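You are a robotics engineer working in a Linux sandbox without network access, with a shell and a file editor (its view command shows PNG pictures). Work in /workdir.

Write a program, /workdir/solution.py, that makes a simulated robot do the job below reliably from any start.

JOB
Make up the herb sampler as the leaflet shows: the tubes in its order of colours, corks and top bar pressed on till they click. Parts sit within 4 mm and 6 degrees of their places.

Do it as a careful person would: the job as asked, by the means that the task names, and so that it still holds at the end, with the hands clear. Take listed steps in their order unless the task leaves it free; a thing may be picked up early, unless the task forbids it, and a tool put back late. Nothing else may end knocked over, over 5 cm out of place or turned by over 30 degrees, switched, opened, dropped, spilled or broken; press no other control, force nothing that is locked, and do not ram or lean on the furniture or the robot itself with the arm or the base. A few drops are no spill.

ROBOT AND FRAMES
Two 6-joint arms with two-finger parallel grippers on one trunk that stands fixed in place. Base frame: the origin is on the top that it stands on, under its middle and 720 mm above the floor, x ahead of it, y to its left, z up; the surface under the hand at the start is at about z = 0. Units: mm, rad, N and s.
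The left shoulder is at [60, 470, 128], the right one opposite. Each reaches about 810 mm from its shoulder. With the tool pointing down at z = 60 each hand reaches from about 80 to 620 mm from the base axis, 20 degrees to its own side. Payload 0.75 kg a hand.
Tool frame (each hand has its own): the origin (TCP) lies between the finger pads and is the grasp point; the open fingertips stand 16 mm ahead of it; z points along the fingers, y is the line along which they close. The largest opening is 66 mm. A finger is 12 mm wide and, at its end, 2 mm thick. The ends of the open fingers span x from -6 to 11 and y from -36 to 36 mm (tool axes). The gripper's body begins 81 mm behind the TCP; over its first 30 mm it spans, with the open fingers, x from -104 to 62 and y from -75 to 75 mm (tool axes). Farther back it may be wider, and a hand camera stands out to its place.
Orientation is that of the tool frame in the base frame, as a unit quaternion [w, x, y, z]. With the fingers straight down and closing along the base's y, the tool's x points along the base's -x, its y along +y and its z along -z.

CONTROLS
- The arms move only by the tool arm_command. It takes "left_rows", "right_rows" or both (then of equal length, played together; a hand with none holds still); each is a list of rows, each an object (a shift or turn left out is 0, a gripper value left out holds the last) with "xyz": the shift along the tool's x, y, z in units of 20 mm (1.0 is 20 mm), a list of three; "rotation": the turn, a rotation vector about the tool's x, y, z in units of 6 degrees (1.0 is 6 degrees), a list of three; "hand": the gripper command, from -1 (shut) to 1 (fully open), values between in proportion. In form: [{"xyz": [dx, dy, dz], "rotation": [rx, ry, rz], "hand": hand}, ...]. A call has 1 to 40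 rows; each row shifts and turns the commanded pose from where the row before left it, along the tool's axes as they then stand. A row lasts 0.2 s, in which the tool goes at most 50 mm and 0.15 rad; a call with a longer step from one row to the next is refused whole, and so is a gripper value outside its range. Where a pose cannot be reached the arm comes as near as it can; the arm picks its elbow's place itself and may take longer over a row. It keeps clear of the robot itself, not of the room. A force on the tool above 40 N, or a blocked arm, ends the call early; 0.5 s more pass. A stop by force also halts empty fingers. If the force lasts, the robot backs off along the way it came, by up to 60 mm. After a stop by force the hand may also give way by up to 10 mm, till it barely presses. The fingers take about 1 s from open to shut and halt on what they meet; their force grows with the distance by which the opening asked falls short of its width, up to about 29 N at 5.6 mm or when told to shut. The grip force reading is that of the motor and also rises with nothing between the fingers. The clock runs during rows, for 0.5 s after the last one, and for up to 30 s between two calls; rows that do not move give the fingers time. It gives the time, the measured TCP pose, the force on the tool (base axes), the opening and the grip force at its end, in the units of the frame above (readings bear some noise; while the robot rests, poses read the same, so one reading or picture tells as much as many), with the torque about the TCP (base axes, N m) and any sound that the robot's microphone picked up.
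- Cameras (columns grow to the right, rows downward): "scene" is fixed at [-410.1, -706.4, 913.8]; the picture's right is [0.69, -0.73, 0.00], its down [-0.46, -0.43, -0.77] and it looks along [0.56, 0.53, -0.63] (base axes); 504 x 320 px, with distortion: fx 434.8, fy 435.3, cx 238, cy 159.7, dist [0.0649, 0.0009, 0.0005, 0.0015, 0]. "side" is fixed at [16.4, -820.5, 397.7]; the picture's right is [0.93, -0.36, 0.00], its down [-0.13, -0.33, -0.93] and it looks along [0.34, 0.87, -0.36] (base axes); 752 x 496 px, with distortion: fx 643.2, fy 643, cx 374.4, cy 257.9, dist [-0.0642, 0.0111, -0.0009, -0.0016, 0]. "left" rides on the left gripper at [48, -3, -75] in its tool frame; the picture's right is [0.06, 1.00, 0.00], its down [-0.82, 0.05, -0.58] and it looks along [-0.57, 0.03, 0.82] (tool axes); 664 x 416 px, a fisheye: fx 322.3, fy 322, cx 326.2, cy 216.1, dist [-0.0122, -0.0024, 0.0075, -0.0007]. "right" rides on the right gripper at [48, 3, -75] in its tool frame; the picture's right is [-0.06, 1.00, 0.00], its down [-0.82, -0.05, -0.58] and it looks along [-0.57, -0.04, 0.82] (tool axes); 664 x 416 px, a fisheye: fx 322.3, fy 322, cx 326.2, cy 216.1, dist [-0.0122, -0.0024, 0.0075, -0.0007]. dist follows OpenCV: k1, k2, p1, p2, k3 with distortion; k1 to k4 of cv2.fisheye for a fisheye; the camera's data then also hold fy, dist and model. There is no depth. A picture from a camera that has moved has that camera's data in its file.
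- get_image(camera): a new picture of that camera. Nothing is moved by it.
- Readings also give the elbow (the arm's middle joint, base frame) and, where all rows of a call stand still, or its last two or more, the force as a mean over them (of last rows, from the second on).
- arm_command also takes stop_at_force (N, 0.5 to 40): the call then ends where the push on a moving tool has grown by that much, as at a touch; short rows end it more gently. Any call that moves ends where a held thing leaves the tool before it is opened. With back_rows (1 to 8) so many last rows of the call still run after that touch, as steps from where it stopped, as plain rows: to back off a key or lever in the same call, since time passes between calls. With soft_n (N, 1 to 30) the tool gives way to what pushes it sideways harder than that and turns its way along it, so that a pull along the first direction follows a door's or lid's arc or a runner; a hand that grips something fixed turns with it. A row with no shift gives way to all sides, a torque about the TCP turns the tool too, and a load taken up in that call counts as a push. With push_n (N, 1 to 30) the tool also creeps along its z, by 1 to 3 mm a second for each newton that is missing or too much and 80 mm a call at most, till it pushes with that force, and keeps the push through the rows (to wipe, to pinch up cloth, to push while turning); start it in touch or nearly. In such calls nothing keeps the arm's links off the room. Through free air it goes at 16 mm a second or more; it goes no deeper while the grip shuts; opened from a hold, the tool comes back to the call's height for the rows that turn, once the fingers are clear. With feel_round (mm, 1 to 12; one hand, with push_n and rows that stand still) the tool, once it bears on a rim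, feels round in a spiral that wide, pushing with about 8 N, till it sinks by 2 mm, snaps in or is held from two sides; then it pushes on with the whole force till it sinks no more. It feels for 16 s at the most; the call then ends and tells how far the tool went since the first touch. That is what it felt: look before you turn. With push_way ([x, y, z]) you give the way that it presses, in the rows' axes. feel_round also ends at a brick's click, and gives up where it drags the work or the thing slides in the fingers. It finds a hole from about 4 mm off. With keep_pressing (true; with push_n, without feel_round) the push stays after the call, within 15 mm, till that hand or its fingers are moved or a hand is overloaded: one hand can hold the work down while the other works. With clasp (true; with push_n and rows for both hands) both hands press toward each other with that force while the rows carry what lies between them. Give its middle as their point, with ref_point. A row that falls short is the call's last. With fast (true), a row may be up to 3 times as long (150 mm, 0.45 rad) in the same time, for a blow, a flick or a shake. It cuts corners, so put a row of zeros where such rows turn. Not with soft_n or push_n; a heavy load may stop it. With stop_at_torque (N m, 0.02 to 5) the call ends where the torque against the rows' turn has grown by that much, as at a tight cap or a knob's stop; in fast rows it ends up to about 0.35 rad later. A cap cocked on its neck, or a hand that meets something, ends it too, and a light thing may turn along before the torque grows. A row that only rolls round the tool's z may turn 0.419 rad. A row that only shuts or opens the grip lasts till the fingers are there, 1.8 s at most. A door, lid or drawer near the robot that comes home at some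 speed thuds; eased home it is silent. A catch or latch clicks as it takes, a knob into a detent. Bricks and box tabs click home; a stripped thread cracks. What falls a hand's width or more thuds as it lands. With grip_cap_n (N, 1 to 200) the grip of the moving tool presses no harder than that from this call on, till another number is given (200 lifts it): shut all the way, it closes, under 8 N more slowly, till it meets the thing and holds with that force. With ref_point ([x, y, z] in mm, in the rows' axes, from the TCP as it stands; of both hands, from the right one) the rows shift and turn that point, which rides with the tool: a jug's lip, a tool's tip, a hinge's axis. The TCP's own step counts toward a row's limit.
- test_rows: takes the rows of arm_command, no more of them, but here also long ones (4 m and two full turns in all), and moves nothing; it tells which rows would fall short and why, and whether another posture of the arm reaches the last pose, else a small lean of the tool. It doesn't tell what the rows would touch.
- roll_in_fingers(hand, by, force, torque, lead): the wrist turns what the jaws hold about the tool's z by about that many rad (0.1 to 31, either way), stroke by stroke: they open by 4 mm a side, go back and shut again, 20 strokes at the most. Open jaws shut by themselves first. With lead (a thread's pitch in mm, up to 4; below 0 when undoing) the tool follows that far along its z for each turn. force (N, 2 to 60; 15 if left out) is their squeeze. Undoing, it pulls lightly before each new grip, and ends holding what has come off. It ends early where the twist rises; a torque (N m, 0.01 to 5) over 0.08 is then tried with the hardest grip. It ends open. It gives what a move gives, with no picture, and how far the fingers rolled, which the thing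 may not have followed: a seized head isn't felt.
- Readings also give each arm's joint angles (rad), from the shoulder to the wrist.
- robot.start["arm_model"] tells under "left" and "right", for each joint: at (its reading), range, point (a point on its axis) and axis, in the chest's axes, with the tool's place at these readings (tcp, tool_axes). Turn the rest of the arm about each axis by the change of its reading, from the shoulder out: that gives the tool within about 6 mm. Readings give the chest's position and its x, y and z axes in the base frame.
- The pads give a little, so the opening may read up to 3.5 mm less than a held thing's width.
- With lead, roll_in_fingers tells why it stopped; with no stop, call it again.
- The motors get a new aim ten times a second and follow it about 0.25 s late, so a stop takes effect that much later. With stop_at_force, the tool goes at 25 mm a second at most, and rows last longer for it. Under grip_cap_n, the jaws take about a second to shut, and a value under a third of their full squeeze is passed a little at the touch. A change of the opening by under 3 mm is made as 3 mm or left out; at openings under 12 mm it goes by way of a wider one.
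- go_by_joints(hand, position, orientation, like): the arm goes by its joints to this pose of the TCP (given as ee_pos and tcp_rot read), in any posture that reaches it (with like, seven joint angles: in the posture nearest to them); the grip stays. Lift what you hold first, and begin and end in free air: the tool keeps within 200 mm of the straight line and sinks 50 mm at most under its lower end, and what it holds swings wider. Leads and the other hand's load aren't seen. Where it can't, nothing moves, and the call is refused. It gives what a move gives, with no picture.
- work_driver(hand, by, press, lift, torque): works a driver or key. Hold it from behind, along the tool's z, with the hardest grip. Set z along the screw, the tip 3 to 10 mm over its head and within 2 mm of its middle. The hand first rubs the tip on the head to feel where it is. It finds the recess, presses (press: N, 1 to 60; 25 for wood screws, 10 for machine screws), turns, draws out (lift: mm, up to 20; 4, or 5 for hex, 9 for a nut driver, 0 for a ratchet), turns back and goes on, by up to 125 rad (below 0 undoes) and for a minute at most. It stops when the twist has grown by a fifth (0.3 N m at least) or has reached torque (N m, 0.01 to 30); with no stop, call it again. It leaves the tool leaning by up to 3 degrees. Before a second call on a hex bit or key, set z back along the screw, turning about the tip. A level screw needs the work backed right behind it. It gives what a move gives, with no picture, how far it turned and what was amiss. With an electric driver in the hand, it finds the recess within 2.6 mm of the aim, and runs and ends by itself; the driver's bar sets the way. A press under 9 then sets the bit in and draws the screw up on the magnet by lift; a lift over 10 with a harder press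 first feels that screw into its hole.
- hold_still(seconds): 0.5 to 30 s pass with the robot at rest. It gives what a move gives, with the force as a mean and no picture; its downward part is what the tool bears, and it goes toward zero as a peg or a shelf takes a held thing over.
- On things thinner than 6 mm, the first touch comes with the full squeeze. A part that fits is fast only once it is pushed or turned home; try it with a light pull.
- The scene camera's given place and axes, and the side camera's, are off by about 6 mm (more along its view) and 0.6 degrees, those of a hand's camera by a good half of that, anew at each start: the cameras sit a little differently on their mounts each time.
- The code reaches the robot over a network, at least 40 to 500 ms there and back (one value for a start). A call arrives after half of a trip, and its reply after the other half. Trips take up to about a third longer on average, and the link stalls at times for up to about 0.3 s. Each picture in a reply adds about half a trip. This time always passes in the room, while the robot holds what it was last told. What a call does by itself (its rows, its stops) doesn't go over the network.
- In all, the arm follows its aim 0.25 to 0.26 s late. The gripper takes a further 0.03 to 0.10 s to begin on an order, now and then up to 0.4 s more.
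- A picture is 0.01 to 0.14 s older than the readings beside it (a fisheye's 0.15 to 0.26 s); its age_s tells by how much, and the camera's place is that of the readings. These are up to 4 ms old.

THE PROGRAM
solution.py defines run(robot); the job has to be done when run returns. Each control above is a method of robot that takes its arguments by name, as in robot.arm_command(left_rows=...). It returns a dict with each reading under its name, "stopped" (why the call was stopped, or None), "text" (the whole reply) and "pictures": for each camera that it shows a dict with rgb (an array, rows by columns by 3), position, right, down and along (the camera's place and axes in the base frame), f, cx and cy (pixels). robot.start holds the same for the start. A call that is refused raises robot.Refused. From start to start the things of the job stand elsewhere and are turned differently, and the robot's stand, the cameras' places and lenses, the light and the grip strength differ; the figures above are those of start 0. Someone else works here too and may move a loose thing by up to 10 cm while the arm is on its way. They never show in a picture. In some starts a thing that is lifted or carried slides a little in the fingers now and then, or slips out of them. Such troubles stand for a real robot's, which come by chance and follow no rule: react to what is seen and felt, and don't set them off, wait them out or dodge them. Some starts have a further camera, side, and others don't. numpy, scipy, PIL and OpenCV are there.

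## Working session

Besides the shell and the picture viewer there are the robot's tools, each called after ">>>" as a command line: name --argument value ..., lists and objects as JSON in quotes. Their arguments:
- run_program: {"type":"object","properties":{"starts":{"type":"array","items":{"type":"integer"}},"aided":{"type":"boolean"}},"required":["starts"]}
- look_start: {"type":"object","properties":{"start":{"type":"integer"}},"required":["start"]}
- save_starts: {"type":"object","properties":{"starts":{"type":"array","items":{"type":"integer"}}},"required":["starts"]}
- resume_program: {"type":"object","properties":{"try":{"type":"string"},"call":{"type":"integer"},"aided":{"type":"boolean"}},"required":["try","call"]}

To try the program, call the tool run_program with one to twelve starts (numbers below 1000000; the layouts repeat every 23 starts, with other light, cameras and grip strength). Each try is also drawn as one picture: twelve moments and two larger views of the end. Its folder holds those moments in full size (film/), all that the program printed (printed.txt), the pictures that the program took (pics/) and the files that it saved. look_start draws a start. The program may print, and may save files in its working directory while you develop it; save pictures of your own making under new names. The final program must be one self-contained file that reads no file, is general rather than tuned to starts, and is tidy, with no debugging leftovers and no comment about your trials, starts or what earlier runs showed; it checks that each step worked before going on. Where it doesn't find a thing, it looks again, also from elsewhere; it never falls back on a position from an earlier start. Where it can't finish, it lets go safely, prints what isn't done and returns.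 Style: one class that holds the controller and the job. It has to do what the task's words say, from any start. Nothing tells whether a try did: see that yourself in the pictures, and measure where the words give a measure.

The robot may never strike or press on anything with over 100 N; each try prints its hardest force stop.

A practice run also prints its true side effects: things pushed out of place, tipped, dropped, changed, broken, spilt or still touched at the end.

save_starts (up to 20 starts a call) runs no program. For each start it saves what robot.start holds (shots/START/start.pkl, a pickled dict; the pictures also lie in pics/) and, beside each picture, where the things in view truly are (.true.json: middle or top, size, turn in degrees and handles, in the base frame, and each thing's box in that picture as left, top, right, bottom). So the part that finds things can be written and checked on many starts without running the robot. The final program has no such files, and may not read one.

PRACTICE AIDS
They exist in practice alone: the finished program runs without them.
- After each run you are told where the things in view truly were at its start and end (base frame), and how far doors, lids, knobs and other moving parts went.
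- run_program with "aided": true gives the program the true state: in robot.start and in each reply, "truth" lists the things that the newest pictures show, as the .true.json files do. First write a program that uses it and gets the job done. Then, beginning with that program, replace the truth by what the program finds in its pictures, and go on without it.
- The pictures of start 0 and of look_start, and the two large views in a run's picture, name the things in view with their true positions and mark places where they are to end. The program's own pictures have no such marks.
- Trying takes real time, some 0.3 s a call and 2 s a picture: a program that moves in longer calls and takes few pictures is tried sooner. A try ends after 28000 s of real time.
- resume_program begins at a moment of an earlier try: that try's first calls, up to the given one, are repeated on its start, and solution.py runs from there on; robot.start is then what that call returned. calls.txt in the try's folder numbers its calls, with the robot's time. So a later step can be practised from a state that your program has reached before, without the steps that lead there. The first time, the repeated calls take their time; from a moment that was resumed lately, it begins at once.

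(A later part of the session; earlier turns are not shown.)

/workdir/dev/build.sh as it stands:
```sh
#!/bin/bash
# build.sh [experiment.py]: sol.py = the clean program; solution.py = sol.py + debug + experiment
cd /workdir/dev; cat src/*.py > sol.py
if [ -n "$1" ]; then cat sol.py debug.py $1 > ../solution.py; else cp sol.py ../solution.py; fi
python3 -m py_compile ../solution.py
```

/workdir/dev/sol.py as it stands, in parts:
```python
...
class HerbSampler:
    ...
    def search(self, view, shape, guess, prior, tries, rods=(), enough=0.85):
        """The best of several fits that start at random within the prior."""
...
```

>>> run_program --starts '[228,229,230,231,232,233,234,235,236,237,238,239]'

```text
start 228: the program ran to its end; ended at 876 s after 498 calls; force stops 0; side effects: none; picture: runs/049_start228/film.png
truly, at the start (base frame, mm): teak tube stand middle [334.0, 23.0, 73.0], turned -88.0 degrees; moringa tube middle [405.0, 388.0, 61.0], turned -101.0 degrees; roselle tube middle [346.0, 399.0, 61.0], turned -101.0 degrees; lemongrass tube middle [383.0, 274.0, 61.0], turned -101.0 degrees; blue pea tube middle [335.0, 342.0, 61.0], turned -101.0 degrees; turmeric tube middle [324.0, 285.0, 61.0], turned -101.0 degrees; basil tube middle [394.0, 331.0, 61.0], turned -101.0 degrees; cork middle [280.0, -201.0, 18.0], turned 46.0 degrees; cork middle [404.0, -254.0, 12.0], turned 11.0 degrees; cork middle [305.0, -322.0, 18.0], turned 97.0 degrees; cork middle [361.0, -206.0, 18.0], turned 97.0 degrees; cork middle [361.0, -299.0, 18.0], turned 31.0 degrees; cork middle [375.0, -355.0, 13.0], turned 29.0 degrees; top bar middle [438.0, 32.0, 8.0], turned -88.0 degrees; small parts board middle [338.0, -265.0, 3.0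], turned -83.0 degrees; filling block middle [364.0, 337.0, 13.0], turned -101.0 degrees
truly, at the end (base frame, mm): teak tube stand middle [334.0, 23.0, 73.0], turned -88.0 degrees; moringa tube middle [330.0, 127.0, 65.0], turned -160.0 degrees; roselle tube middle [332.0, 86.0, 65.0], turned -145.0 degrees; lemongrass tube middle [333.0, 43.0, 65.0], turned -127.0 degrees; blue pea tube middle [335.0, 2.0, 65.0], turned -148.0 degrees; turmeric tube middle [337.0, -40.0, 65.0], turned -140.0 degrees; basil tube middle [338.0, -82.0, 65.0], turned -136.0 degrees; cork middle [335.0, 2.0, 121.0], turned 56.0 degrees; cork middle [338.0, -82.0, 121.0], turned 41.0 degrees; cork middle [332.0, 86.0, 121.0], turned 98.0 degrees; cork middle [337.0, -40.0, 121.0], turned 117.0 degrees; cork middle [333.0, 43.0, 121.0], turned 78.0 degrees; cork middle [330.0, 127.0, 121.0], turned -121.0 degrees; top bar middle [334.0, 23.0, 142.0], turned -88.0 degrees; filling block middle [364.0, 337.0, 13.0], turned -101.0 degrees; tea towel middle [347.0, -479.0, 15.0], its own corners [[223.0, -441.0, 1.0], [210.0, -563.0, 1.0], [485.0, -576.0, 1.0], [499.0, -434.0, 1.0]], 44% lying open

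start 229: the program ran to its end; ended at 1000 s after 541 calls; force stops 0; side effects: none; picture: runs/049_start229/film.png
truly, at the start (base frame, mm): teak tube stand middle [335.0, -33.0, 73.0], turned -93.0 degrees; moringa tube middle [386.0, 327.0, 61.0], turned -105.0 degrees; roselle tube middle [328.0, 343.0, 61.0], turned -105.0 degrees; lemongrass tube middle [356.0, 215.0, 61.0], turned -105.0 degrees; blue pea tube middle [313.0, 287.0, 61.0], turned -105.0 degrees; turmeric tube middle [298.0, 231.0, 61.0], turned -105.0 degrees; basil tube middle [371.0, 271.0, 61.0], turned -105.0 degrees; cork middle [264.0, -238.0, 13.0], turned 90.0 degrees; cork middle [308.0, -300.0, 18.0], turned 90.0 degrees; cork middle [308.0, -356.0, 18.0], turned 90.0 degrees; cork middle [410.0, -218.0, 13.0], turned -63.0 degrees; cork middle [368.0, -300.0, 18.0], turned 90.0 degrees; cork middle [403.0, -384.0, 12.0], turned -89.0 degrees; top bar middle [422.0, -5.0, 8.0], turned -88.0 degrees; small parts board middle [338.0, -300.0, 3.0], turned -90.0 degrees; sampler leaflet middle [595.0, 18.0, 133.0], turned -83.0 degrees
truly, at the end (base frame, mm): teak tube stand middle [335.0, -33.0, 73.0], turned -93.0 degrees; moringa tube middle [340.0, 73.0, 65.0], turned -158.0 degrees; roselle tube middle [338.0, 31.0, 65.0], turned -143.0 degrees; lemongrass tube middle [336.0, -12.0, 65.0], turned -143.0 degrees; blue pea tube middle [333.0, -54.0, 65.0], turned -148.0 degrees; turmeric tube middle [332.0, -95.0, 65.0], turned -177.0 degrees; basil tube middle [328.0, -137.0, 65.0], turned -150.0 degrees; cork middle [340.0, 73.0, 121.0], turned -154.0 degrees; cork middle [333.0, -54.0, 121.0], turned 112.0 degrees; cork middle [328.0, -137.0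, 121.0], turned 121.0 degrees; cork middle [338.0, 31.0, 121.0], turned -2.0 degrees; cork middle [332.0, -95.0, 121.0], turned 118.0 degrees; cork middle [336.0, -12.0, 121.0], turned 13.0 degrees; top bar middle [335.0, -33.0, 142.0], turned -93.0 degrees; filling block middle [341.0, 280.0, 13.0], turned -105.0 degrees; small parts board middle [338.0, -300.0, 3.0], turned -90.0 degrees

start 230: the program ran to its end; ended at 858 s after 464 calls; force stops 0; side effects: none; picture: runs/049_start230/film.png
truly, at the start (base frame, mm): teak tube stand middle [313.0, -10.0, 73.0], turned 88.0 degrees; moringa tube middle [370.0, 336.0, 61.0], turned -84.0 degrees; roselle tube middle [310.0, 330.0, 61.0], turned -84.0 degrees; lemongrass tube middle [381.0, 220.0, 61.0], turned -84.0 degrees; blue pea tube middle [316.0, 272.0, 61.0], turned -84.0 degrees; turmeric tube middle [322.0, 214.0, 61.0], turned -84.0 degrees; basil tube middle [376.0, 278.0, 61.0], turned -84.0 degrees; cork middle [290.0, -252.0, 18.0], turned 151.0 degrees; cork middle [286.0, -308.0, 18.0], turned -117.0 degrees; cork middle [337.0, -383.0, 18.0], turned 120.0 degrees; cork middle [413.0, -268.0, 13.0], turned -95.0 degrees; cork middle [367.0, -323.0, 18.0], turned 90.0 degrees; cork middle [388.0, -386.0, 18.0], turned -179.0 degrees; top bar middle [446.0, -20.0, 8.0], turned 96.0 degrees; filling block middle [346.0, 275.0, 13.0], turned -84.0 degrees; small parts board middle [337.0, -323.0, 3.0], turned -90.0 degrees
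truly, at the end (base frame, mm): teak tube stand middle [313.0, -10.0, 73.0], turned 88.0 degrees; moringa tube middle [310.0, -116.0, 65.0], turned -138.0 degrees; roselle tube middle [311.0, -74.0, 65.0], turned -117.0 degrees; lemongrass tube middle [312.0, -32.0, 65.0], turned -108.0 degrees; blue pea tube middle [314.0, 10.0, 65.0], turned -109.0 degrees; turmeric tube middle [314.0, 53.0, 65.0], turned -103.0 degrees; basil tube middle [316.0, 94.0, 65.0], turned -130.0 degrees; cork middle [312.0, -32.0, 121.0], turned 165.0 degrees; cork middle [311.0, -74.0, 121.0], turned -96.0 degrees; cork middle [314.0, 10.0, 121.0], turned -169.0 degrees; cork middle [316.0, 94.0, 121.0], turned 11.0 degrees; cork middle [310.0, -116.0, 121.0], turned 122.0 degrees; cork middle [314.0, 53.0, 121.0], turned -76.0 degrees; top bar middle [313.0, -10.0, 142.0], turned 88.0 degrees; small parts board middle [337.0, -323.0, 3.0], turned -90.0 degrees; filling block middle [346.0, 275.0, 13.0], turned -84.0 degrees

start 231: the program ran to its end; ended at 889 s after 529 calls; force stops 0; side effects: none; picture: runs/049_start231/film.png
truly, at the start (base frame, mm): teak tube stand middle [326.0, 93.0, 73.0], turned -90.0 degrees; moringa tube middle [399.0, 430.0, 61.0], turned -86.0 degrees; roselle tube middle [340.0, 427.0, 61.0], turned -86.0 degrees; lemongrass tube middle [407.0, 315.0, 61.0], turned -86.0 degrees; blue pea tube middle [343.0, 369.0, 61.0], turned -86.0 degrees; turmeric tube middle [347.0, 311.0, 61.0], turned -86.0 degrees; basil tube middle [403.0, 372.0, 61.0], turned -86.0 degrees; cork middle [326.0, -107.0, 13.0], turned 147.0 degrees; cork middle [308.0, -200.0, 18.0], turned 90.0 degrees; cork middle [317.0, -273.0, 18.0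], turned -172.0 degrees; cork middle [360.0, -145.0, 18.0], turned 16.0 degrees; cork middle [368.0, -200.0, 18.0], turned 90.0 degrees; cork middle [368.0, -256.0, 18.0], turned 90.0 degrees; top bar middle [416.0, -37.0, 8.0], turned 92.0 degrees; filling block middle [373.0, 371.0, 13.0], turned -86.0 degrees; small parts board middle [338.0, -200.0, 3.0], turned -90.0 degrees
truly, at the end (base frame, mm): teak tube stand middle [326.0, 93.0, 73.0], turned -90.0 degrees; moringa tube middle [326.0, 198.0, 65.0], turned -155.0 degrees; roselle tube middle [327.0, 156.0, 65.0], turned -138.0 degrees; lemongrass tube middle [326.0, 114.0, 65.0], turned -122.0 degrees; blue pea tube middle [327.0, 72.0, 65.0], turned -142.0 degrees; turmeric tube middle [327.0, 30.0, 65.0], turned -102.0 degrees; basil tube middle [327.0, -12.0, 65.0], turned -130.0 degrees; cork middle [326.0, 198.0, 121.0], turned 160.0 degrees; cork middle [327.0, -12.0, 121.0], turned 104.0 degrees; cork middle [327.0, 156.0, 121.0], turned -151.0 degrees; cork middle [327.0, 72.0, 121.0], turned -19.0 degrees; cork middle [327.0, 30.0, 121.0], turned 110.0 degrees; cork middle [326.0, 114.0, 121.0], turned 144.0 degrees; top bar middle [326.0, 93.0, 142.0], turned 90.0 degrees; tea towel middle [347.0, -429.0, 15.0], its own corners [[223.0, -391.0, 1.0], [210.0, -513.0, 1.0], [485.0, -526.0, 1.0], [499.0, -384.0, 1.0]], 44% lying open; filling block middle [373.0, 371.0, 13.0], turned -87.0 degrees

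start 232: the program ran to its end; ended at 1023 s after 541 calls; force stops 0; side effects: none; picture: runs/049_start232/film.png
truly, at the start (base frame, mm): teak tube stand middle [345.0, 75.0, 73.0], turned -94.0 degrees; moringa tube middle [403.0, 427.0, 61.0], turned -107.0 degrees; roselle tube middle [346.0, 445.0, 61.0], turned -107.0 degrees; lemongrass tube middle [368.0, 316.0, 61.0], turned -107.0 degrees; blue pea tube middle [329.0, 389.0, 61.0], turned -107.0 degrees; turmeric tube middle [311.0, 334.0, 61.0], turned -107.0 degrees; basil tube middle [386.0, 371.0, 61.0], turned -107.0 degrees; cork middle [300.0, -150.0, 18.0], turned -147.0 degrees; cork middle [380.0, -259.0, 18.0], turned -51.0 degrees; cork middle [277.0, -280.0, 12.0], turned -164.0 degrees; cork middle [375.0, -144.0, 18.0], turned 90.0 degrees; cork middle [375.0, -200.0, 18.0], turned 90.0 degrees; cork middle [330.0, -308.0, 13.0], turned 6.0 degrees; top bar middle [447.0, 64.0, 8.0], turned -86.0 degrees; filling block middle [357.0, 380.0, 13.0], turned -107.0 degrees; sampler leaflet middle [605.0, 144.0, 133.0], turned -95.0 degrees
truly, at the end (base frame, mm): teak tube stand middle [345.0, 75.0, 73.0], turned -94.0 degrees; moringa tube middle [353.0, 180.0, 65.0], turned 179.0 degrees; roselle tube middle [349.0, 138.0, 65.0], turned -168.0 degrees; lemongrass tube middle [347.0, 97.0, 65.0], turned -130.0 degrees; blue pea tube middle [343.0, 54.0, 65.0], turned -171.0 degrees; turmeric tube middle [340.0, 13.0, 65.0], turned -143.0 degrees; basil tube middle [337.0, -30.0, 65.0], turned -155.0 degrees; cork middle [340.0, 13.0, 121.0], turned -145.0 degrees; cork middle [347.0, 97.0, 121.0], turned 13.0 degrees; cork middle [349.0, 138.0, 121.0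], turned -180.0 degrees; cork middle [343.0, 54.0, 121.0], turned 100.0 degrees; cork middle [337.0, -30.0, 121.0], turned 105.0 degrees; cork middle [353.0, 180.0, 121.0], turned -25.0 degrees; top bar middle [345.0, 75.0, 142.0], turned -94.0 degrees; filling block middle [355.0, 381.0, 13.0], turned -108.0 degrees; tea towel middle [347.0, -429.0, 15.0], its own corners [[223.0, -391.0, 1.0], [210.0, -513.0, 1.0], [485.0, -526.0, 1.0], [500.0, -384.0, 1.0]], 44% lying open

start 233: the program ran to its end; ended at 794 s after 481 calls; force stops 1, the hardest at 40 N; side effects: none; picture: runs/049_start233/film.png
truly, at the start (base frame, mm): teak tube stand middle [334.0, 14.0, 73.0], turned -87.0 degrees; moringa tube middle [350.0, 377.0, 61.0], turned -90.0 degrees; roselle tube middle [290.0, 377.0, 61.0], turned -90.0 degrees; lemongrass tube middle [350.0, 261.0, 61.0], turned -90.0 degrees; blue pea tube middle [290.0, 319.0, 61.0], turned -90.0 degrees; turmeric tube middle [290.0, 261.0, 61.0], turned -90.0 degrees; basil tube middle [350.0, 319.0, 61.0], turned -90.0 degrees; cork middle [294.0, -189.0, 18.0], turned 22.0 degrees; cork middle [340.0, -263.0, 18.0], turned -68.0 degrees; cork middle [313.0, -329.0, 18.0], turned -135.0 degrees; cork middle [365.0, -197.0, 18.0], turned 89.0 degrees; cork middle [408.0, -281.0, 12.0], turned 60.0 degrees; cork middle [378.0, -354.0, 13.0], turned -22.0 degrees; top bar middle [441.0, 43.0, 8.0], turned -89.0 degrees; small parts board middle [333.0, -252.0, 3.0], turned -91.0 degrees; filling block middle [320.0, 319.0, 13.0], turned -90.0 degrees
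truly, at the end (base frame, mm): teak tube stand middle [334.0, 14.0, 73.0], turned -87.0 degrees; moringa tube middle [328.0, 119.0, 65.0], turned -146.0 degrees; roselle tube middle [330.0, 77.0, 65.0], turned -124.0 degrees; lemongrass tube middle [333.0, 35.0, 65.0], turned -69.0 degrees; blue pea tube middle [335.0, -7.0, 65.0], turned -126.0 degrees; turmeric tube middle [338.0, -49.0, 65.0], turned -92.0 degrees; basil tube middle [340.0, -91.0, 65.0], turned -120.0 degrees; cork middle [335.0, -7.0, 121.0], turned 64.0 degrees; cork middle [340.0, -91.0, 121.0], turned -41.0 degrees; cork middle [330.0, 77.0, 121.0], turned -130.0 degrees; cork middle [338.0, -49.0, 121.0], turned 94.0 degrees; cork middle [333.0, 35.0, 121.0], turned 91.0 degrees; cork middle [328.0, 119.0, 121.0], turned 151.0 degrees; top bar middle [334.0, 14.0, 142.0], turned -87.0 degrees; filling block middle [320.0, 320.0, 13.0], turned -90.0 degrees; tea towel middle [347.0, -479.0, 15.0], its own corners [[223.0, -441.0, 1.0], [210.0, -563.0, 1.0], [485.0, -576.0, 1.0], [499.0, -434.0, 1.0]], 44% lying open

start 234: the program ran to its end; ended at 781 s after 481 calls; force stops 1, the hardest at 40 N; side effects: none; picture: runs/049_start234/film.png
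truly, at the start (base frame, mm): teak tube stand middle [273.0, 47.0, 73.0], turned 57.0 degrees; moringa tube middle [405.0, 373.0, 61.0], turned -110.0 degrees; roselle tube middle [348.0, 394.0, 61.0], turned -110.0 degrees; lemongrass tube middle [365.0, 264.0, 61.0], turned -110.0 degrees; blue pea tube middle [329.0, 339.0, 61.0], turned -110.0 degrees; turmeric tube middle [309.0, 285.0, 61.0], turned -110.0 degrees; basil tube middle [385.0, 319.0, 61.0], turned -110.0 degrees; cork middle [335.0, -158.0, 18.0], turned 69.0 degrees; cork middle [320.0, -227.0, 18.0], turned 173.0 degrees; cork middle [291.0, -264.0, 18.0], turned 76.0 degrees; cork middle [387.0, -157.0, 18.0], turned 65.0 degrees; cork middle [417.0, -215.0, 13.0], turned 75.0 degrees; cork middle [349.0, -279.0, 18.0], turned 76.0 degrees; top bar middle [472.0, -7.0, 8.0], turned -90.0 degrees; small parts board middle [334.0, -217.0, 3.0], turned -104.0 degrees; filling block middle [357.0, 329.0, 13.0], turned -110.0 degrees
truly, at the end (base frame, mm): teak tube stand middle [273.0, 47.0, 73.0], turned 57.0 degrees; moringa tube middle [216.0, -40.0, 65.0], turned 172.0 degrees; roselle tube middle [239.0, -6.0, 65.0], turned 171.0 degrees; lemongrass tube middle [262.0, 29.0, 65.0], turned -169.0 degrees; blue pea tube middle [284.0, 65.0, 65.0], turned -163.0 degrees; turmeric tube middle [308.0, 100.0, 65.0], turned -168.0 degrees; basil tube middle [330.0, 136.0, 65.0], turned 168.0 degrees; cork middle [239.0, -6.0, 121.0], turned 90.0 degrees; cork middle [216.0, -40.0, 121.0], turned -158.0 degrees; cork middle [284.0, 65.0, 121.0], turned 105.0 degrees; cork middle [262.0, 29.0, 121.0], turned 93.0 degrees; cork middle [330.0, 136.0, 121.0], turned 69.0 degrees; cork middle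 [308.0, 100.0, 121.0], turned -171.0 degrees; top bar middle [273.0, 47.0, 142.0], turned -123.0 degrees; filling block middle [357.0, 329.0, 13.0], turned -110.0 degrees; tea towel middle [347.0, -479.0, 15.0], its own corners [[223.0, -441.0, 1.0], [210.0, -563.0, 1.0], [485.0, -576.0, 1.0], [499.0, -434.0, 1.0]], 44% lying open

start 235: the program ran to its end; ended at 1278 s after 612 calls; force stops 0; side effects: none; picture: runs/049_start235/film.png
truly, at the start (base frame, mm): teak tube stand middle [329.0, 44.0, 73.0], turned -102.0 degrees; moringa tube middle [365.0, 409.0, 61.0], turned -71.0 degrees; roselle tube middle [309.0, 390.0, 61.0], turned -71.0 degrees; lemongrass tube middle [402.0, 299.0, 61.0], turned -71.0 degrees; blue pea tube middle [327.0, 335.0, 61.0], turned -71.0 degrees; turmeric tube middle [345.0, 280.0, 61.0], turned -71.0 degrees; basil tube middle [384.0, 354.0, 61.0], turned -71.0 degrees; cork middle [326.0, -238.0, 18.0], turned -174.0 degrees; cork middle [426.0, -195.0, 14.0], turned 94.0 degrees; cork middle [372.0, -259.0, 18.0], turned 165.0 degrees; cork middle [367.0, -145.0, 13.0], turned 175.0 degrees; cork middle [293.0, -142.0, 13.0], turned 5.0 degrees; cork middle [379.0, -349.0, 13.0], turned -6.0 degrees; top bar middle [447.0, 20.0, 8.0], turned -86.0 degrees; filling block middle [355.0, 344.0, 13.0], turned -71.0 degrees; small parts board middle [347.0, -248.0, 3.0], turned -93.0 degrees
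truly, at the end (base frame, mm): teak tube stand middle [329.0, 44.0, 73.0], turned -102.0 degrees; moringa tube middle [350.0, 147.0, 65.0], turned -147.0 degrees; roselle tube middle [342.0, 105.0, 65.0], turned -124.0 degrees; lemongrass tube middle [333.0, 65.0, 65.0], turned -102.0 degrees; blue pea tube middle [324.0, 23.0, 65.0], turned -132.0 degrees; turmeric tube middle [315.0, -17.0, 65.0], turned -95.0 degrees; basil tube middle [306.0, -58.0, 65.0], turned -125.0 degrees; cork middle [324.0, 23.0, 121.0], turned -153.0 degrees; cork middle [342.0, 105.0, 121.0], turned 159.0 degrees; cork middle [315.0, -17.0, 121.0], turned -164.0 degrees; cork middle [333.0, 65.0, 121.0], turned -2.0 degrees; cork middle [306.0, -58.0, 121.0], turned -98.0 degrees; cork middle [350.0, 147.0, 121.0], turned -8.0 degrees; top bar middle [329.0, 44.0, 142.0], turned -102.0 degrees; filling block middle [355.0, 345.0, 13.0], turned -72.0 degrees; tea towel middle [347.0, -479.0, 15.0], its own corners [[223.0, -441.0, 1.0], [210.0, -563.0, 1.0], [485.0, -576.0, 1.0], [499.0, -434.0, 1.0]], 44% lying open

start 236: the program ran to its end; ended at 822 s after 488 calls; force stops 0; side effects: none; picture: runs/049_start236/film.png
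truly, at the start (base frame, mm): teak tube stand middle [296.0, 50.0, 73.0], turned -121.0 degrees; moringa tube middle [360.0, 378.0, 61.0], turned -76.0 degrees; roselle tube middle [302.0, 364.0, 61.0], turned -76.0 degrees; lemongrass tube middle [388.0, 266.0, 61.0], turned -76.0 degrees; blue pea tube middle [316.0, 308.0, 61.0], turned -76.0 degrees; turmeric tube middle [330.0, 251.0, 61.0], turned -76.0 degrees; basil tube middle [374.0, 322.0, 61.0], turned -76.0 degrees; cork middle [313.0, -151.0, 13.0], turned -126.0 degrees; cork middle [311.0, -252.0, 18.0], turned 74.0 degrees; cork middle [386.0, -336.0, 12.0], turned 39.0 degrees; cork middle [404.0, -170.0, 12.0], turned 163.0 degrees; cork middle [421.0, -264.0, 13.0], turned -172.0 degrees; cork middle [341.0, -357.0, 13.0], turned 133.0 degrees; top bar middle [456.0, 30.0, 8.0], turned -90.0 degrees; small parts board middle [340.0, -261.0, 3.0], turned -106.0 degrees; filling block middle [345.0, 315.0, 13.0], turned -76.0 degrees
truly, at the end (base frame, mm): teak tube stand middle [296.0, 50.0, 73.0], turned -121.0 degrees; moringa tube middle [350.0, 140.0, 65.0], turned -165.0 degrees; roselle tube middle [329.0, 104.0, 65.0], turned -143.0 degrees; lemongrass tube middle [307.0, 69.0, 65.0], turned -104.0 degrees; blue pea tube middle [285.0, 33.0, 65.0], turned -134.0 degrees; turmeric tube middle [263.0, -4.0, 65.0], turned -127.0 degrees; basil tube middle [243.0, -40.0, 65.0], turned -142.0 degrees; cork middle [307.0, 69.0, 121.0], turned -139.0 degrees; cork middle [263.0, -4.0, 121.0], turned 92.0 degrees; cork middle [243.0, -40.0, 121.0], turned 92.0 degrees; cork middle [285.0, 33.0, 121.0], turned -179.0 degrees; cork middle [329.0, 104.0, 121.0], turned -115.0 degrees;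 cork middle [350.0, 140.0, 121.0], turned -120.0 degrees; top bar middle [296.0, 50.0, 142.0], turned -121.0 degrees; filling block middle [344.0, 316.0, 13.0], turned -77.0 degrees; tea towel middle [347.0, -479.0, 15.0], its own corners [[223.0, -441.0, 1.0], [210.0, -563.0, 1.0], [485.0, -576.0, 1.0], [500.0, -434.0, 1.0]], 44% lying open

start 237: the program ran to its end; ended at 890 s after 501 calls; force stops 0; side effects: none; picture: runs/049_start237/film.png
truly, at the start (base frame, mm): teak tube stand middle [328.0, -20.0, 73.0], turned -90.0 degrees; moringa tube middle [378.0, 326.0, 61.0], turned -101.0 degrees; roselle tube middle [319.0, 337.0, 61.0], turned -101.0 degrees; lemongrass tube middle [355.0, 212.0, 61.0], turned -101.0 degrees; blue pea tube middle [308.0, 281.0, 61.0], turned -101.0 degrees; turmeric tube middle [296.0, 224.0, 61.0], turned -101.0 degrees; basil tube middle [366.0, 269.0, 61.0], turned -101.0 degrees; cork middle [315.0, -205.0, 13.0], turned -57.0 degrees; cork middle [308.0, -300.0, 18.0], turned 90.0 degrees; cork middle [272.0, -380.0, 12.0], turned 28.0 degrees; cork middle [368.0, -244.0, 18.0], turned 90.0 degrees; cork middle [369.0, -291.0, 18.0], turned 14.0 degrees; cork middle [364.0, -346.0, 18.0], turned 14.0 degrees; top bar middle [443.0, -10.0, 8.0], turned -76.0 degrees; small parts board middle [338.0, -300.0, 3.0], turned -90.0 degrees; filling block middle [337.0, 275.0, 13.0], turned -101.0 degrees
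truly, at the end (base frame, mm): teak tube stand middle [328.0, -20.0, 73.0], turned -90.0 degrees; moringa tube middle [327.0, 86.0, 65.0], turned -166.0 degrees; roselle tube middle [328.0, 44.0, 65.0], turned -134.0 degrees; lemongrass tube middle [328.0, 1.0, 65.0], turned -119.0 degrees; blue pea tube middle [328.0, -41.0, 65.0], turned -141.0 degrees; turmeric tube middle [328.0, -83.0, 65.0], turned -144.0 degrees; basil tube middle [328.0, -124.0, 65.0], turned -142.0 degrees; cork middle [328.0, -124.0, 121.0], turned 116.0 degrees; cork middle [328.0, 44.0, 121.0], turned 141.0 degrees; cork middle [328.0, -41.0, 121.0], turned 99.0 degrees; cork middle [328.0, -83.0, 121.0], turned 44.0 degrees; cork middle [328.0, 1.0, 121.0], turned 51.0 degrees; top bar middle [328.0, -20.0, 142.0], turned -90.0 degrees; filling block middle [335.0, 275.0, 13.0], turned -101.0 degrees; small parts board middle [338.0, -300.0, 3.0], turned -90.0 degrees; tea towel middle [347.0, -529.0, 15.0], its own corners [[223.0, -491.0, 1.0], [210.0, -613.0, 1.0], [485.0, -626.0, 1.0], [499.0, -484.0, 1.0]], 44% lying open

start 238: the program ran to its end; ended at 807 s after 481 calls; force stops 0; side effects: none; picture: runs/049_start238/film.png
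truly, at the start (base frame, mm): teak tube stand middle [316.0, 81.0, 73.0], turned -81.0 degrees; moringa tube middle [399.0, 424.0, 61.0], turned -95.0 degrees; roselle tube middle [339.0, 430.0, 61.0], turned -95.0 degrees; lemongrass tube middle [388.0, 309.0, 61.0], turned -95.0 degrees; blue pea tube middle [334.0, 372.0, 61.0], turned -95.0 degrees; turmeric tube middle [329.0, 314.0, 61.0], turned -95.0 degrees; basil tube middle [394.0, 366.0, 61.0], turned -95.0 degrees; cork middle [285.0, -146.0, 18.0], turned -142.0 degrees; cork middle [308.0, -203.0, 18.0], turned 89.0 degrees; cork middle [308.0, -259.0, 18.0], turned 89.0 degrees; cork middle [352.0, -163.0, 18.0], turned -3.0 degrees; cork middle [368.0, -203.0, 18.0], turned 89.0 degrees; cork middle [378.0, -314.0, 13.0], turned 178.0 degrees; top bar middle [432.0, 81.0, 8.0], turned 84.0 degrees; small parts board middle [338.0, -203.0, 3.0], turned -91.0 degrees; sampler leaflet middle [624.0, 68.0, 133.0], turned -90.0 degrees
truly, at the end (base frame, mm): teak tube stand middle [316.0, 81.0, 73.0], turned -81.0 degrees; moringa tube middle [300.0, 184.0, 65.0], turned -153.0 degrees; roselle tube middle [306.0, 144.0, 65.0], turned -137.0 degrees; lemongrass tube middle [314.0, 102.0, 65.0], turned -120.0 degrees; blue pea tube middle [320.0, 60.0, 65.0], turned -141.0 degrees; turmeric tube middle [327.0, 18.0, 65.0], turned -130.0 degrees; basil tube middle [332.0, -23.0, 65.0], turned -143.0 degrees; cork middle [320.0, 60.0, 121.0], turned -128.0 degrees; cork middle [314.0, 102.0, 121.0], turned 96.0 degrees; cork middle [306.0, 144.0, 121.0], turned 143.0 degrees; cork middle [327.0, 18.0, 121.0], turned -42.0 degrees; cork middle [332.0, -23.0, 121.0], turned 117.0 degrees; cork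 middle [300.0, 184.0, 121.0], turned 32.0 degrees; top bar middle [316.0, 81.0, 142.0], turned 99.0 degrees; filling block middle [361.0, 369.0, 13.0], turned -95.0 degrees; tea towel middle [347.0, -429.0, 15.0], its own corners [[223.0, -391.0, 1.0], [210.0, -513.0, 1.0], [485.0, -526.0, 1.0], [500.0, -384.0, 1.0]], 44% lying open

start 239: the program ran to its end; ended at 805 s after 488 calls; force stops 0; side effects: none; picture: runs/049_start239/film.png
truly, at the start (base frame, mm): teak tube stand middle [330.0, 68.0, 73.0], turned -81.0 degrees; moringa tube middle [337.0, 438.0, 61.0], turned -54.0 degrees; roselle tube middle [289.0, 403.0, 61.0], turned -54.0 degrees; lemongrass tube middle [405.0, 344.0, 61.0], turned -54.0 degrees; blue pea tube middle [323.0, 356.0, 61.0], turned -54.0 degrees; turmeric tube middle [356.0, 309.0, 61.0], turned -54.0 degrees; basil tube middle [371.0, 391.0, 61.0], turned -54.0 degrees; cork middle [285.0, -154.0, 18.0], turned 99.0 degrees; cork middle [322.0, -206.0, 18.0], turned 17.0 degrees; cork middle [323.0, -266.0, 18.0], turned 36.0 degrees; cork middle [345.0, -145.0, 18.0], turned 99.0 degrees; cork middle [372.0, -185.0, 18.0], turned 177.0 degrees; cork middle [374.0, -253.0, 18.0], turned 31.0 degrees; top bar middle [446.0, 51.0, 8.0], turned -90.0 degrees; small parts board middle [323.0, -205.0, 3.0], turned -81.0 degrees; filling block middle [347.0, 374.0, 13.0], turned -54.0 degrees
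truly, at the end (base frame, mm): teak tube stand middle [330.0, 68.0, 73.0], turned -81.0 degrees; moringa tube middle [314.0, 172.0, 65.0], turned -115.0 degrees; roselle tube middle [321.0, 130.0, 65.0], turned -89.0 degrees; lemongrass tube middle [327.0, 89.0, 65.0], turned -86.0 degrees; blue pea tube middle [334.0, 47.0, 65.0], turned -97.0 degrees; turmeric tube middle [340.0, 6.0, 65.0], turned -92.0 degrees; basil tube middle [346.0, -35.0, 65.0], turned -121.0 degrees; cork middle [340.0, 6.0, 121.0], turned 99.0 degrees; cork middle [327.0, 89.0, 121.0], turned 26.0 degrees; cork middle [314.0, 172.0, 121.0], turned 66.0 degrees; cork middle [334.0, 47.0, 121.0], turned 59.0 degrees; cork middle [346.0, -35.0, 121.0], turned -156.0 degrees; cork middle [321.0, 130.0, 121.0], turned 93.0 degrees; top bar middle [330.0, 68.0, 142.0], turned -81.0 degrees; filling block middle [347.0, 374.0, 13.0], turned -54.0 degrees; tea towel middle [347.0, -429.0, 15.0], its own corners [[223.0, -391.0, 1.0], [210.0, -513.0, 1.0], [485.0, -526.0, 1.0], [500.0, -384.0, 1.0]], 44% lying open
```

```bash
cd /workdir/runs; wc -c 049_*/printed.txt | tail -13 | awk '{printf "%s ",$1}'; echo; for d in 049_*; do echo -n "${d#049_}: "; grep go_by_joints $d/calls.txt | awk 'NR%2==1{printf "%s(%ss) ",$1,$2}'; echo "of $(wc -l < $d/calls.txt)"; done; ls 049_start233/pics | tail -8;  ls 049_start234/pics | tail -8; cat 049_start233/printed.txt
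```

```text
0 0 0 0 0 0 0 0 0 0 0 0 0 
start228: 1(0.9s) of 498
start229: 1(0.9s) 164(304.3s) of 541
start230: 1(0.9s) of 464
start231: 1(0.8s) of 529
start232: 1(0.9s) 326(579.0s) 367(647.0s) 426(790.9s) of 541
start233: 1(0.8s) 67(107.5s) 479(789.0s) of 481
start234: 1(0.8s) 479(776.3s) of 481
start235: 1(0.9s) of 612
start236: 1(0.8s) of 488
start237: 1(0.8s) of 501
start238: 1(0.8s) 392(661.3s) of 481
start239: 1(0.8s) 322(527.3s) of 488
502_left.json
502_left.png
507_right.json
507_right.png
515_left.json
515_left.png
519_left.json
519_left.png
499_right.json
499_right.png
503_left.json
503_left.png
514_right.json
514_right.png
518_right.json
518_right.png
```

```bash
cd /workdir/dev; cat > t120.py <<'E'
import glob,re,numpy as np
rows=[]
for d in sorted(sum((glob.glob('/workdir/runs/%s_*'%r) for r in ('030','031','035','037','045','047','048')),[])):
    cur=None
    for l in open(d+'/log.txt'):
        m=re.search(r'> thumb (top bar|cork)',l)
        if m: cur=dict(d=d[-12:],what=m[1],f=[],click=None,stop=False);rows.append(cur)
        if cur is None: continue
        if 'touch [' in l: cur['touch']=l.split('touch')[1].strip()
        if 'heard: snap' in l: cur['click']=len(cur['f'])
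        if 'passed its limit' in l and 'STOPPED' in l: cur['stop']=True
        m=re.search(r'pressed \[.*?\] \[(.*?)\]',l)
        if m: cur['f'].append(np.array(eval(m[1])))
        if '> put' in l: cur=None
from collections import Counter
for w in ('cork','top bar'):
    rs=[r for r in rows if r['what']==w]
    print(w,len(rs),'click at step',sorted(Counter(r['click'] for r in rs).items(),key=str),'stops',sum(r['stop'] for r in rs))
    mx=np.array([max(np.linalg.norm(f) for f in r['f']) for r in rs if r['f']]);print('  max end reading pct',np.percentile(mx,[10,50,90,97,100]).round(1))
for r in rows:
    if r['stop'] or r['click'] is None: print(r['d'],r['what'],r.get('touch'),r['click'],r['stop'],[f.round().astype(int).tolist() for f in r['f'][-4:]])
E
python3 t120.py | cut -c1-200
```

```text
cork 493 click at step [(2, 93), (3, 338), (4, 59), (5, 2), (None, 1)] stops 0
  max end reading pct [20.  24.4 28.9 30.9 35. ]
top bar 81 click at step [(3, 20), (4, 38), (5, 20), (6, 2), (None, 1)] stops 4
  max end reading pct [25.2 29.1 35.  37.6 40.2]
030_start108 top bar [-0.4, 0.2, 152.5] lean 17 6 True [[11, 0, 19], [13, 0, 21], [10, 0, 22], [12, -1, 27]]
031_start118 top bar [-0.1, -0.5, 152.7] lean 16 5 True [[14, -1, 21], [17, 0, 23], [1, 1, 20], [6, 0, 21]]
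035_start171 cork None None False []
045_start194 top bar [0.4, -0.0, 152.6] lean 17 5 True [[8, 1, 14], [2, 0, 13], [16, 0, 24], [16, 0, 26]]
045_start201 top bar [0.5, 0.2, 153.2] lean 25 None True [[-1, 1, 7], [5, 2, 12], [11, -1, 18], [15, 1, 23]]
```

```bash
cd /workdir/dev; ./build.sh none.py
```

```text
(no output)
```

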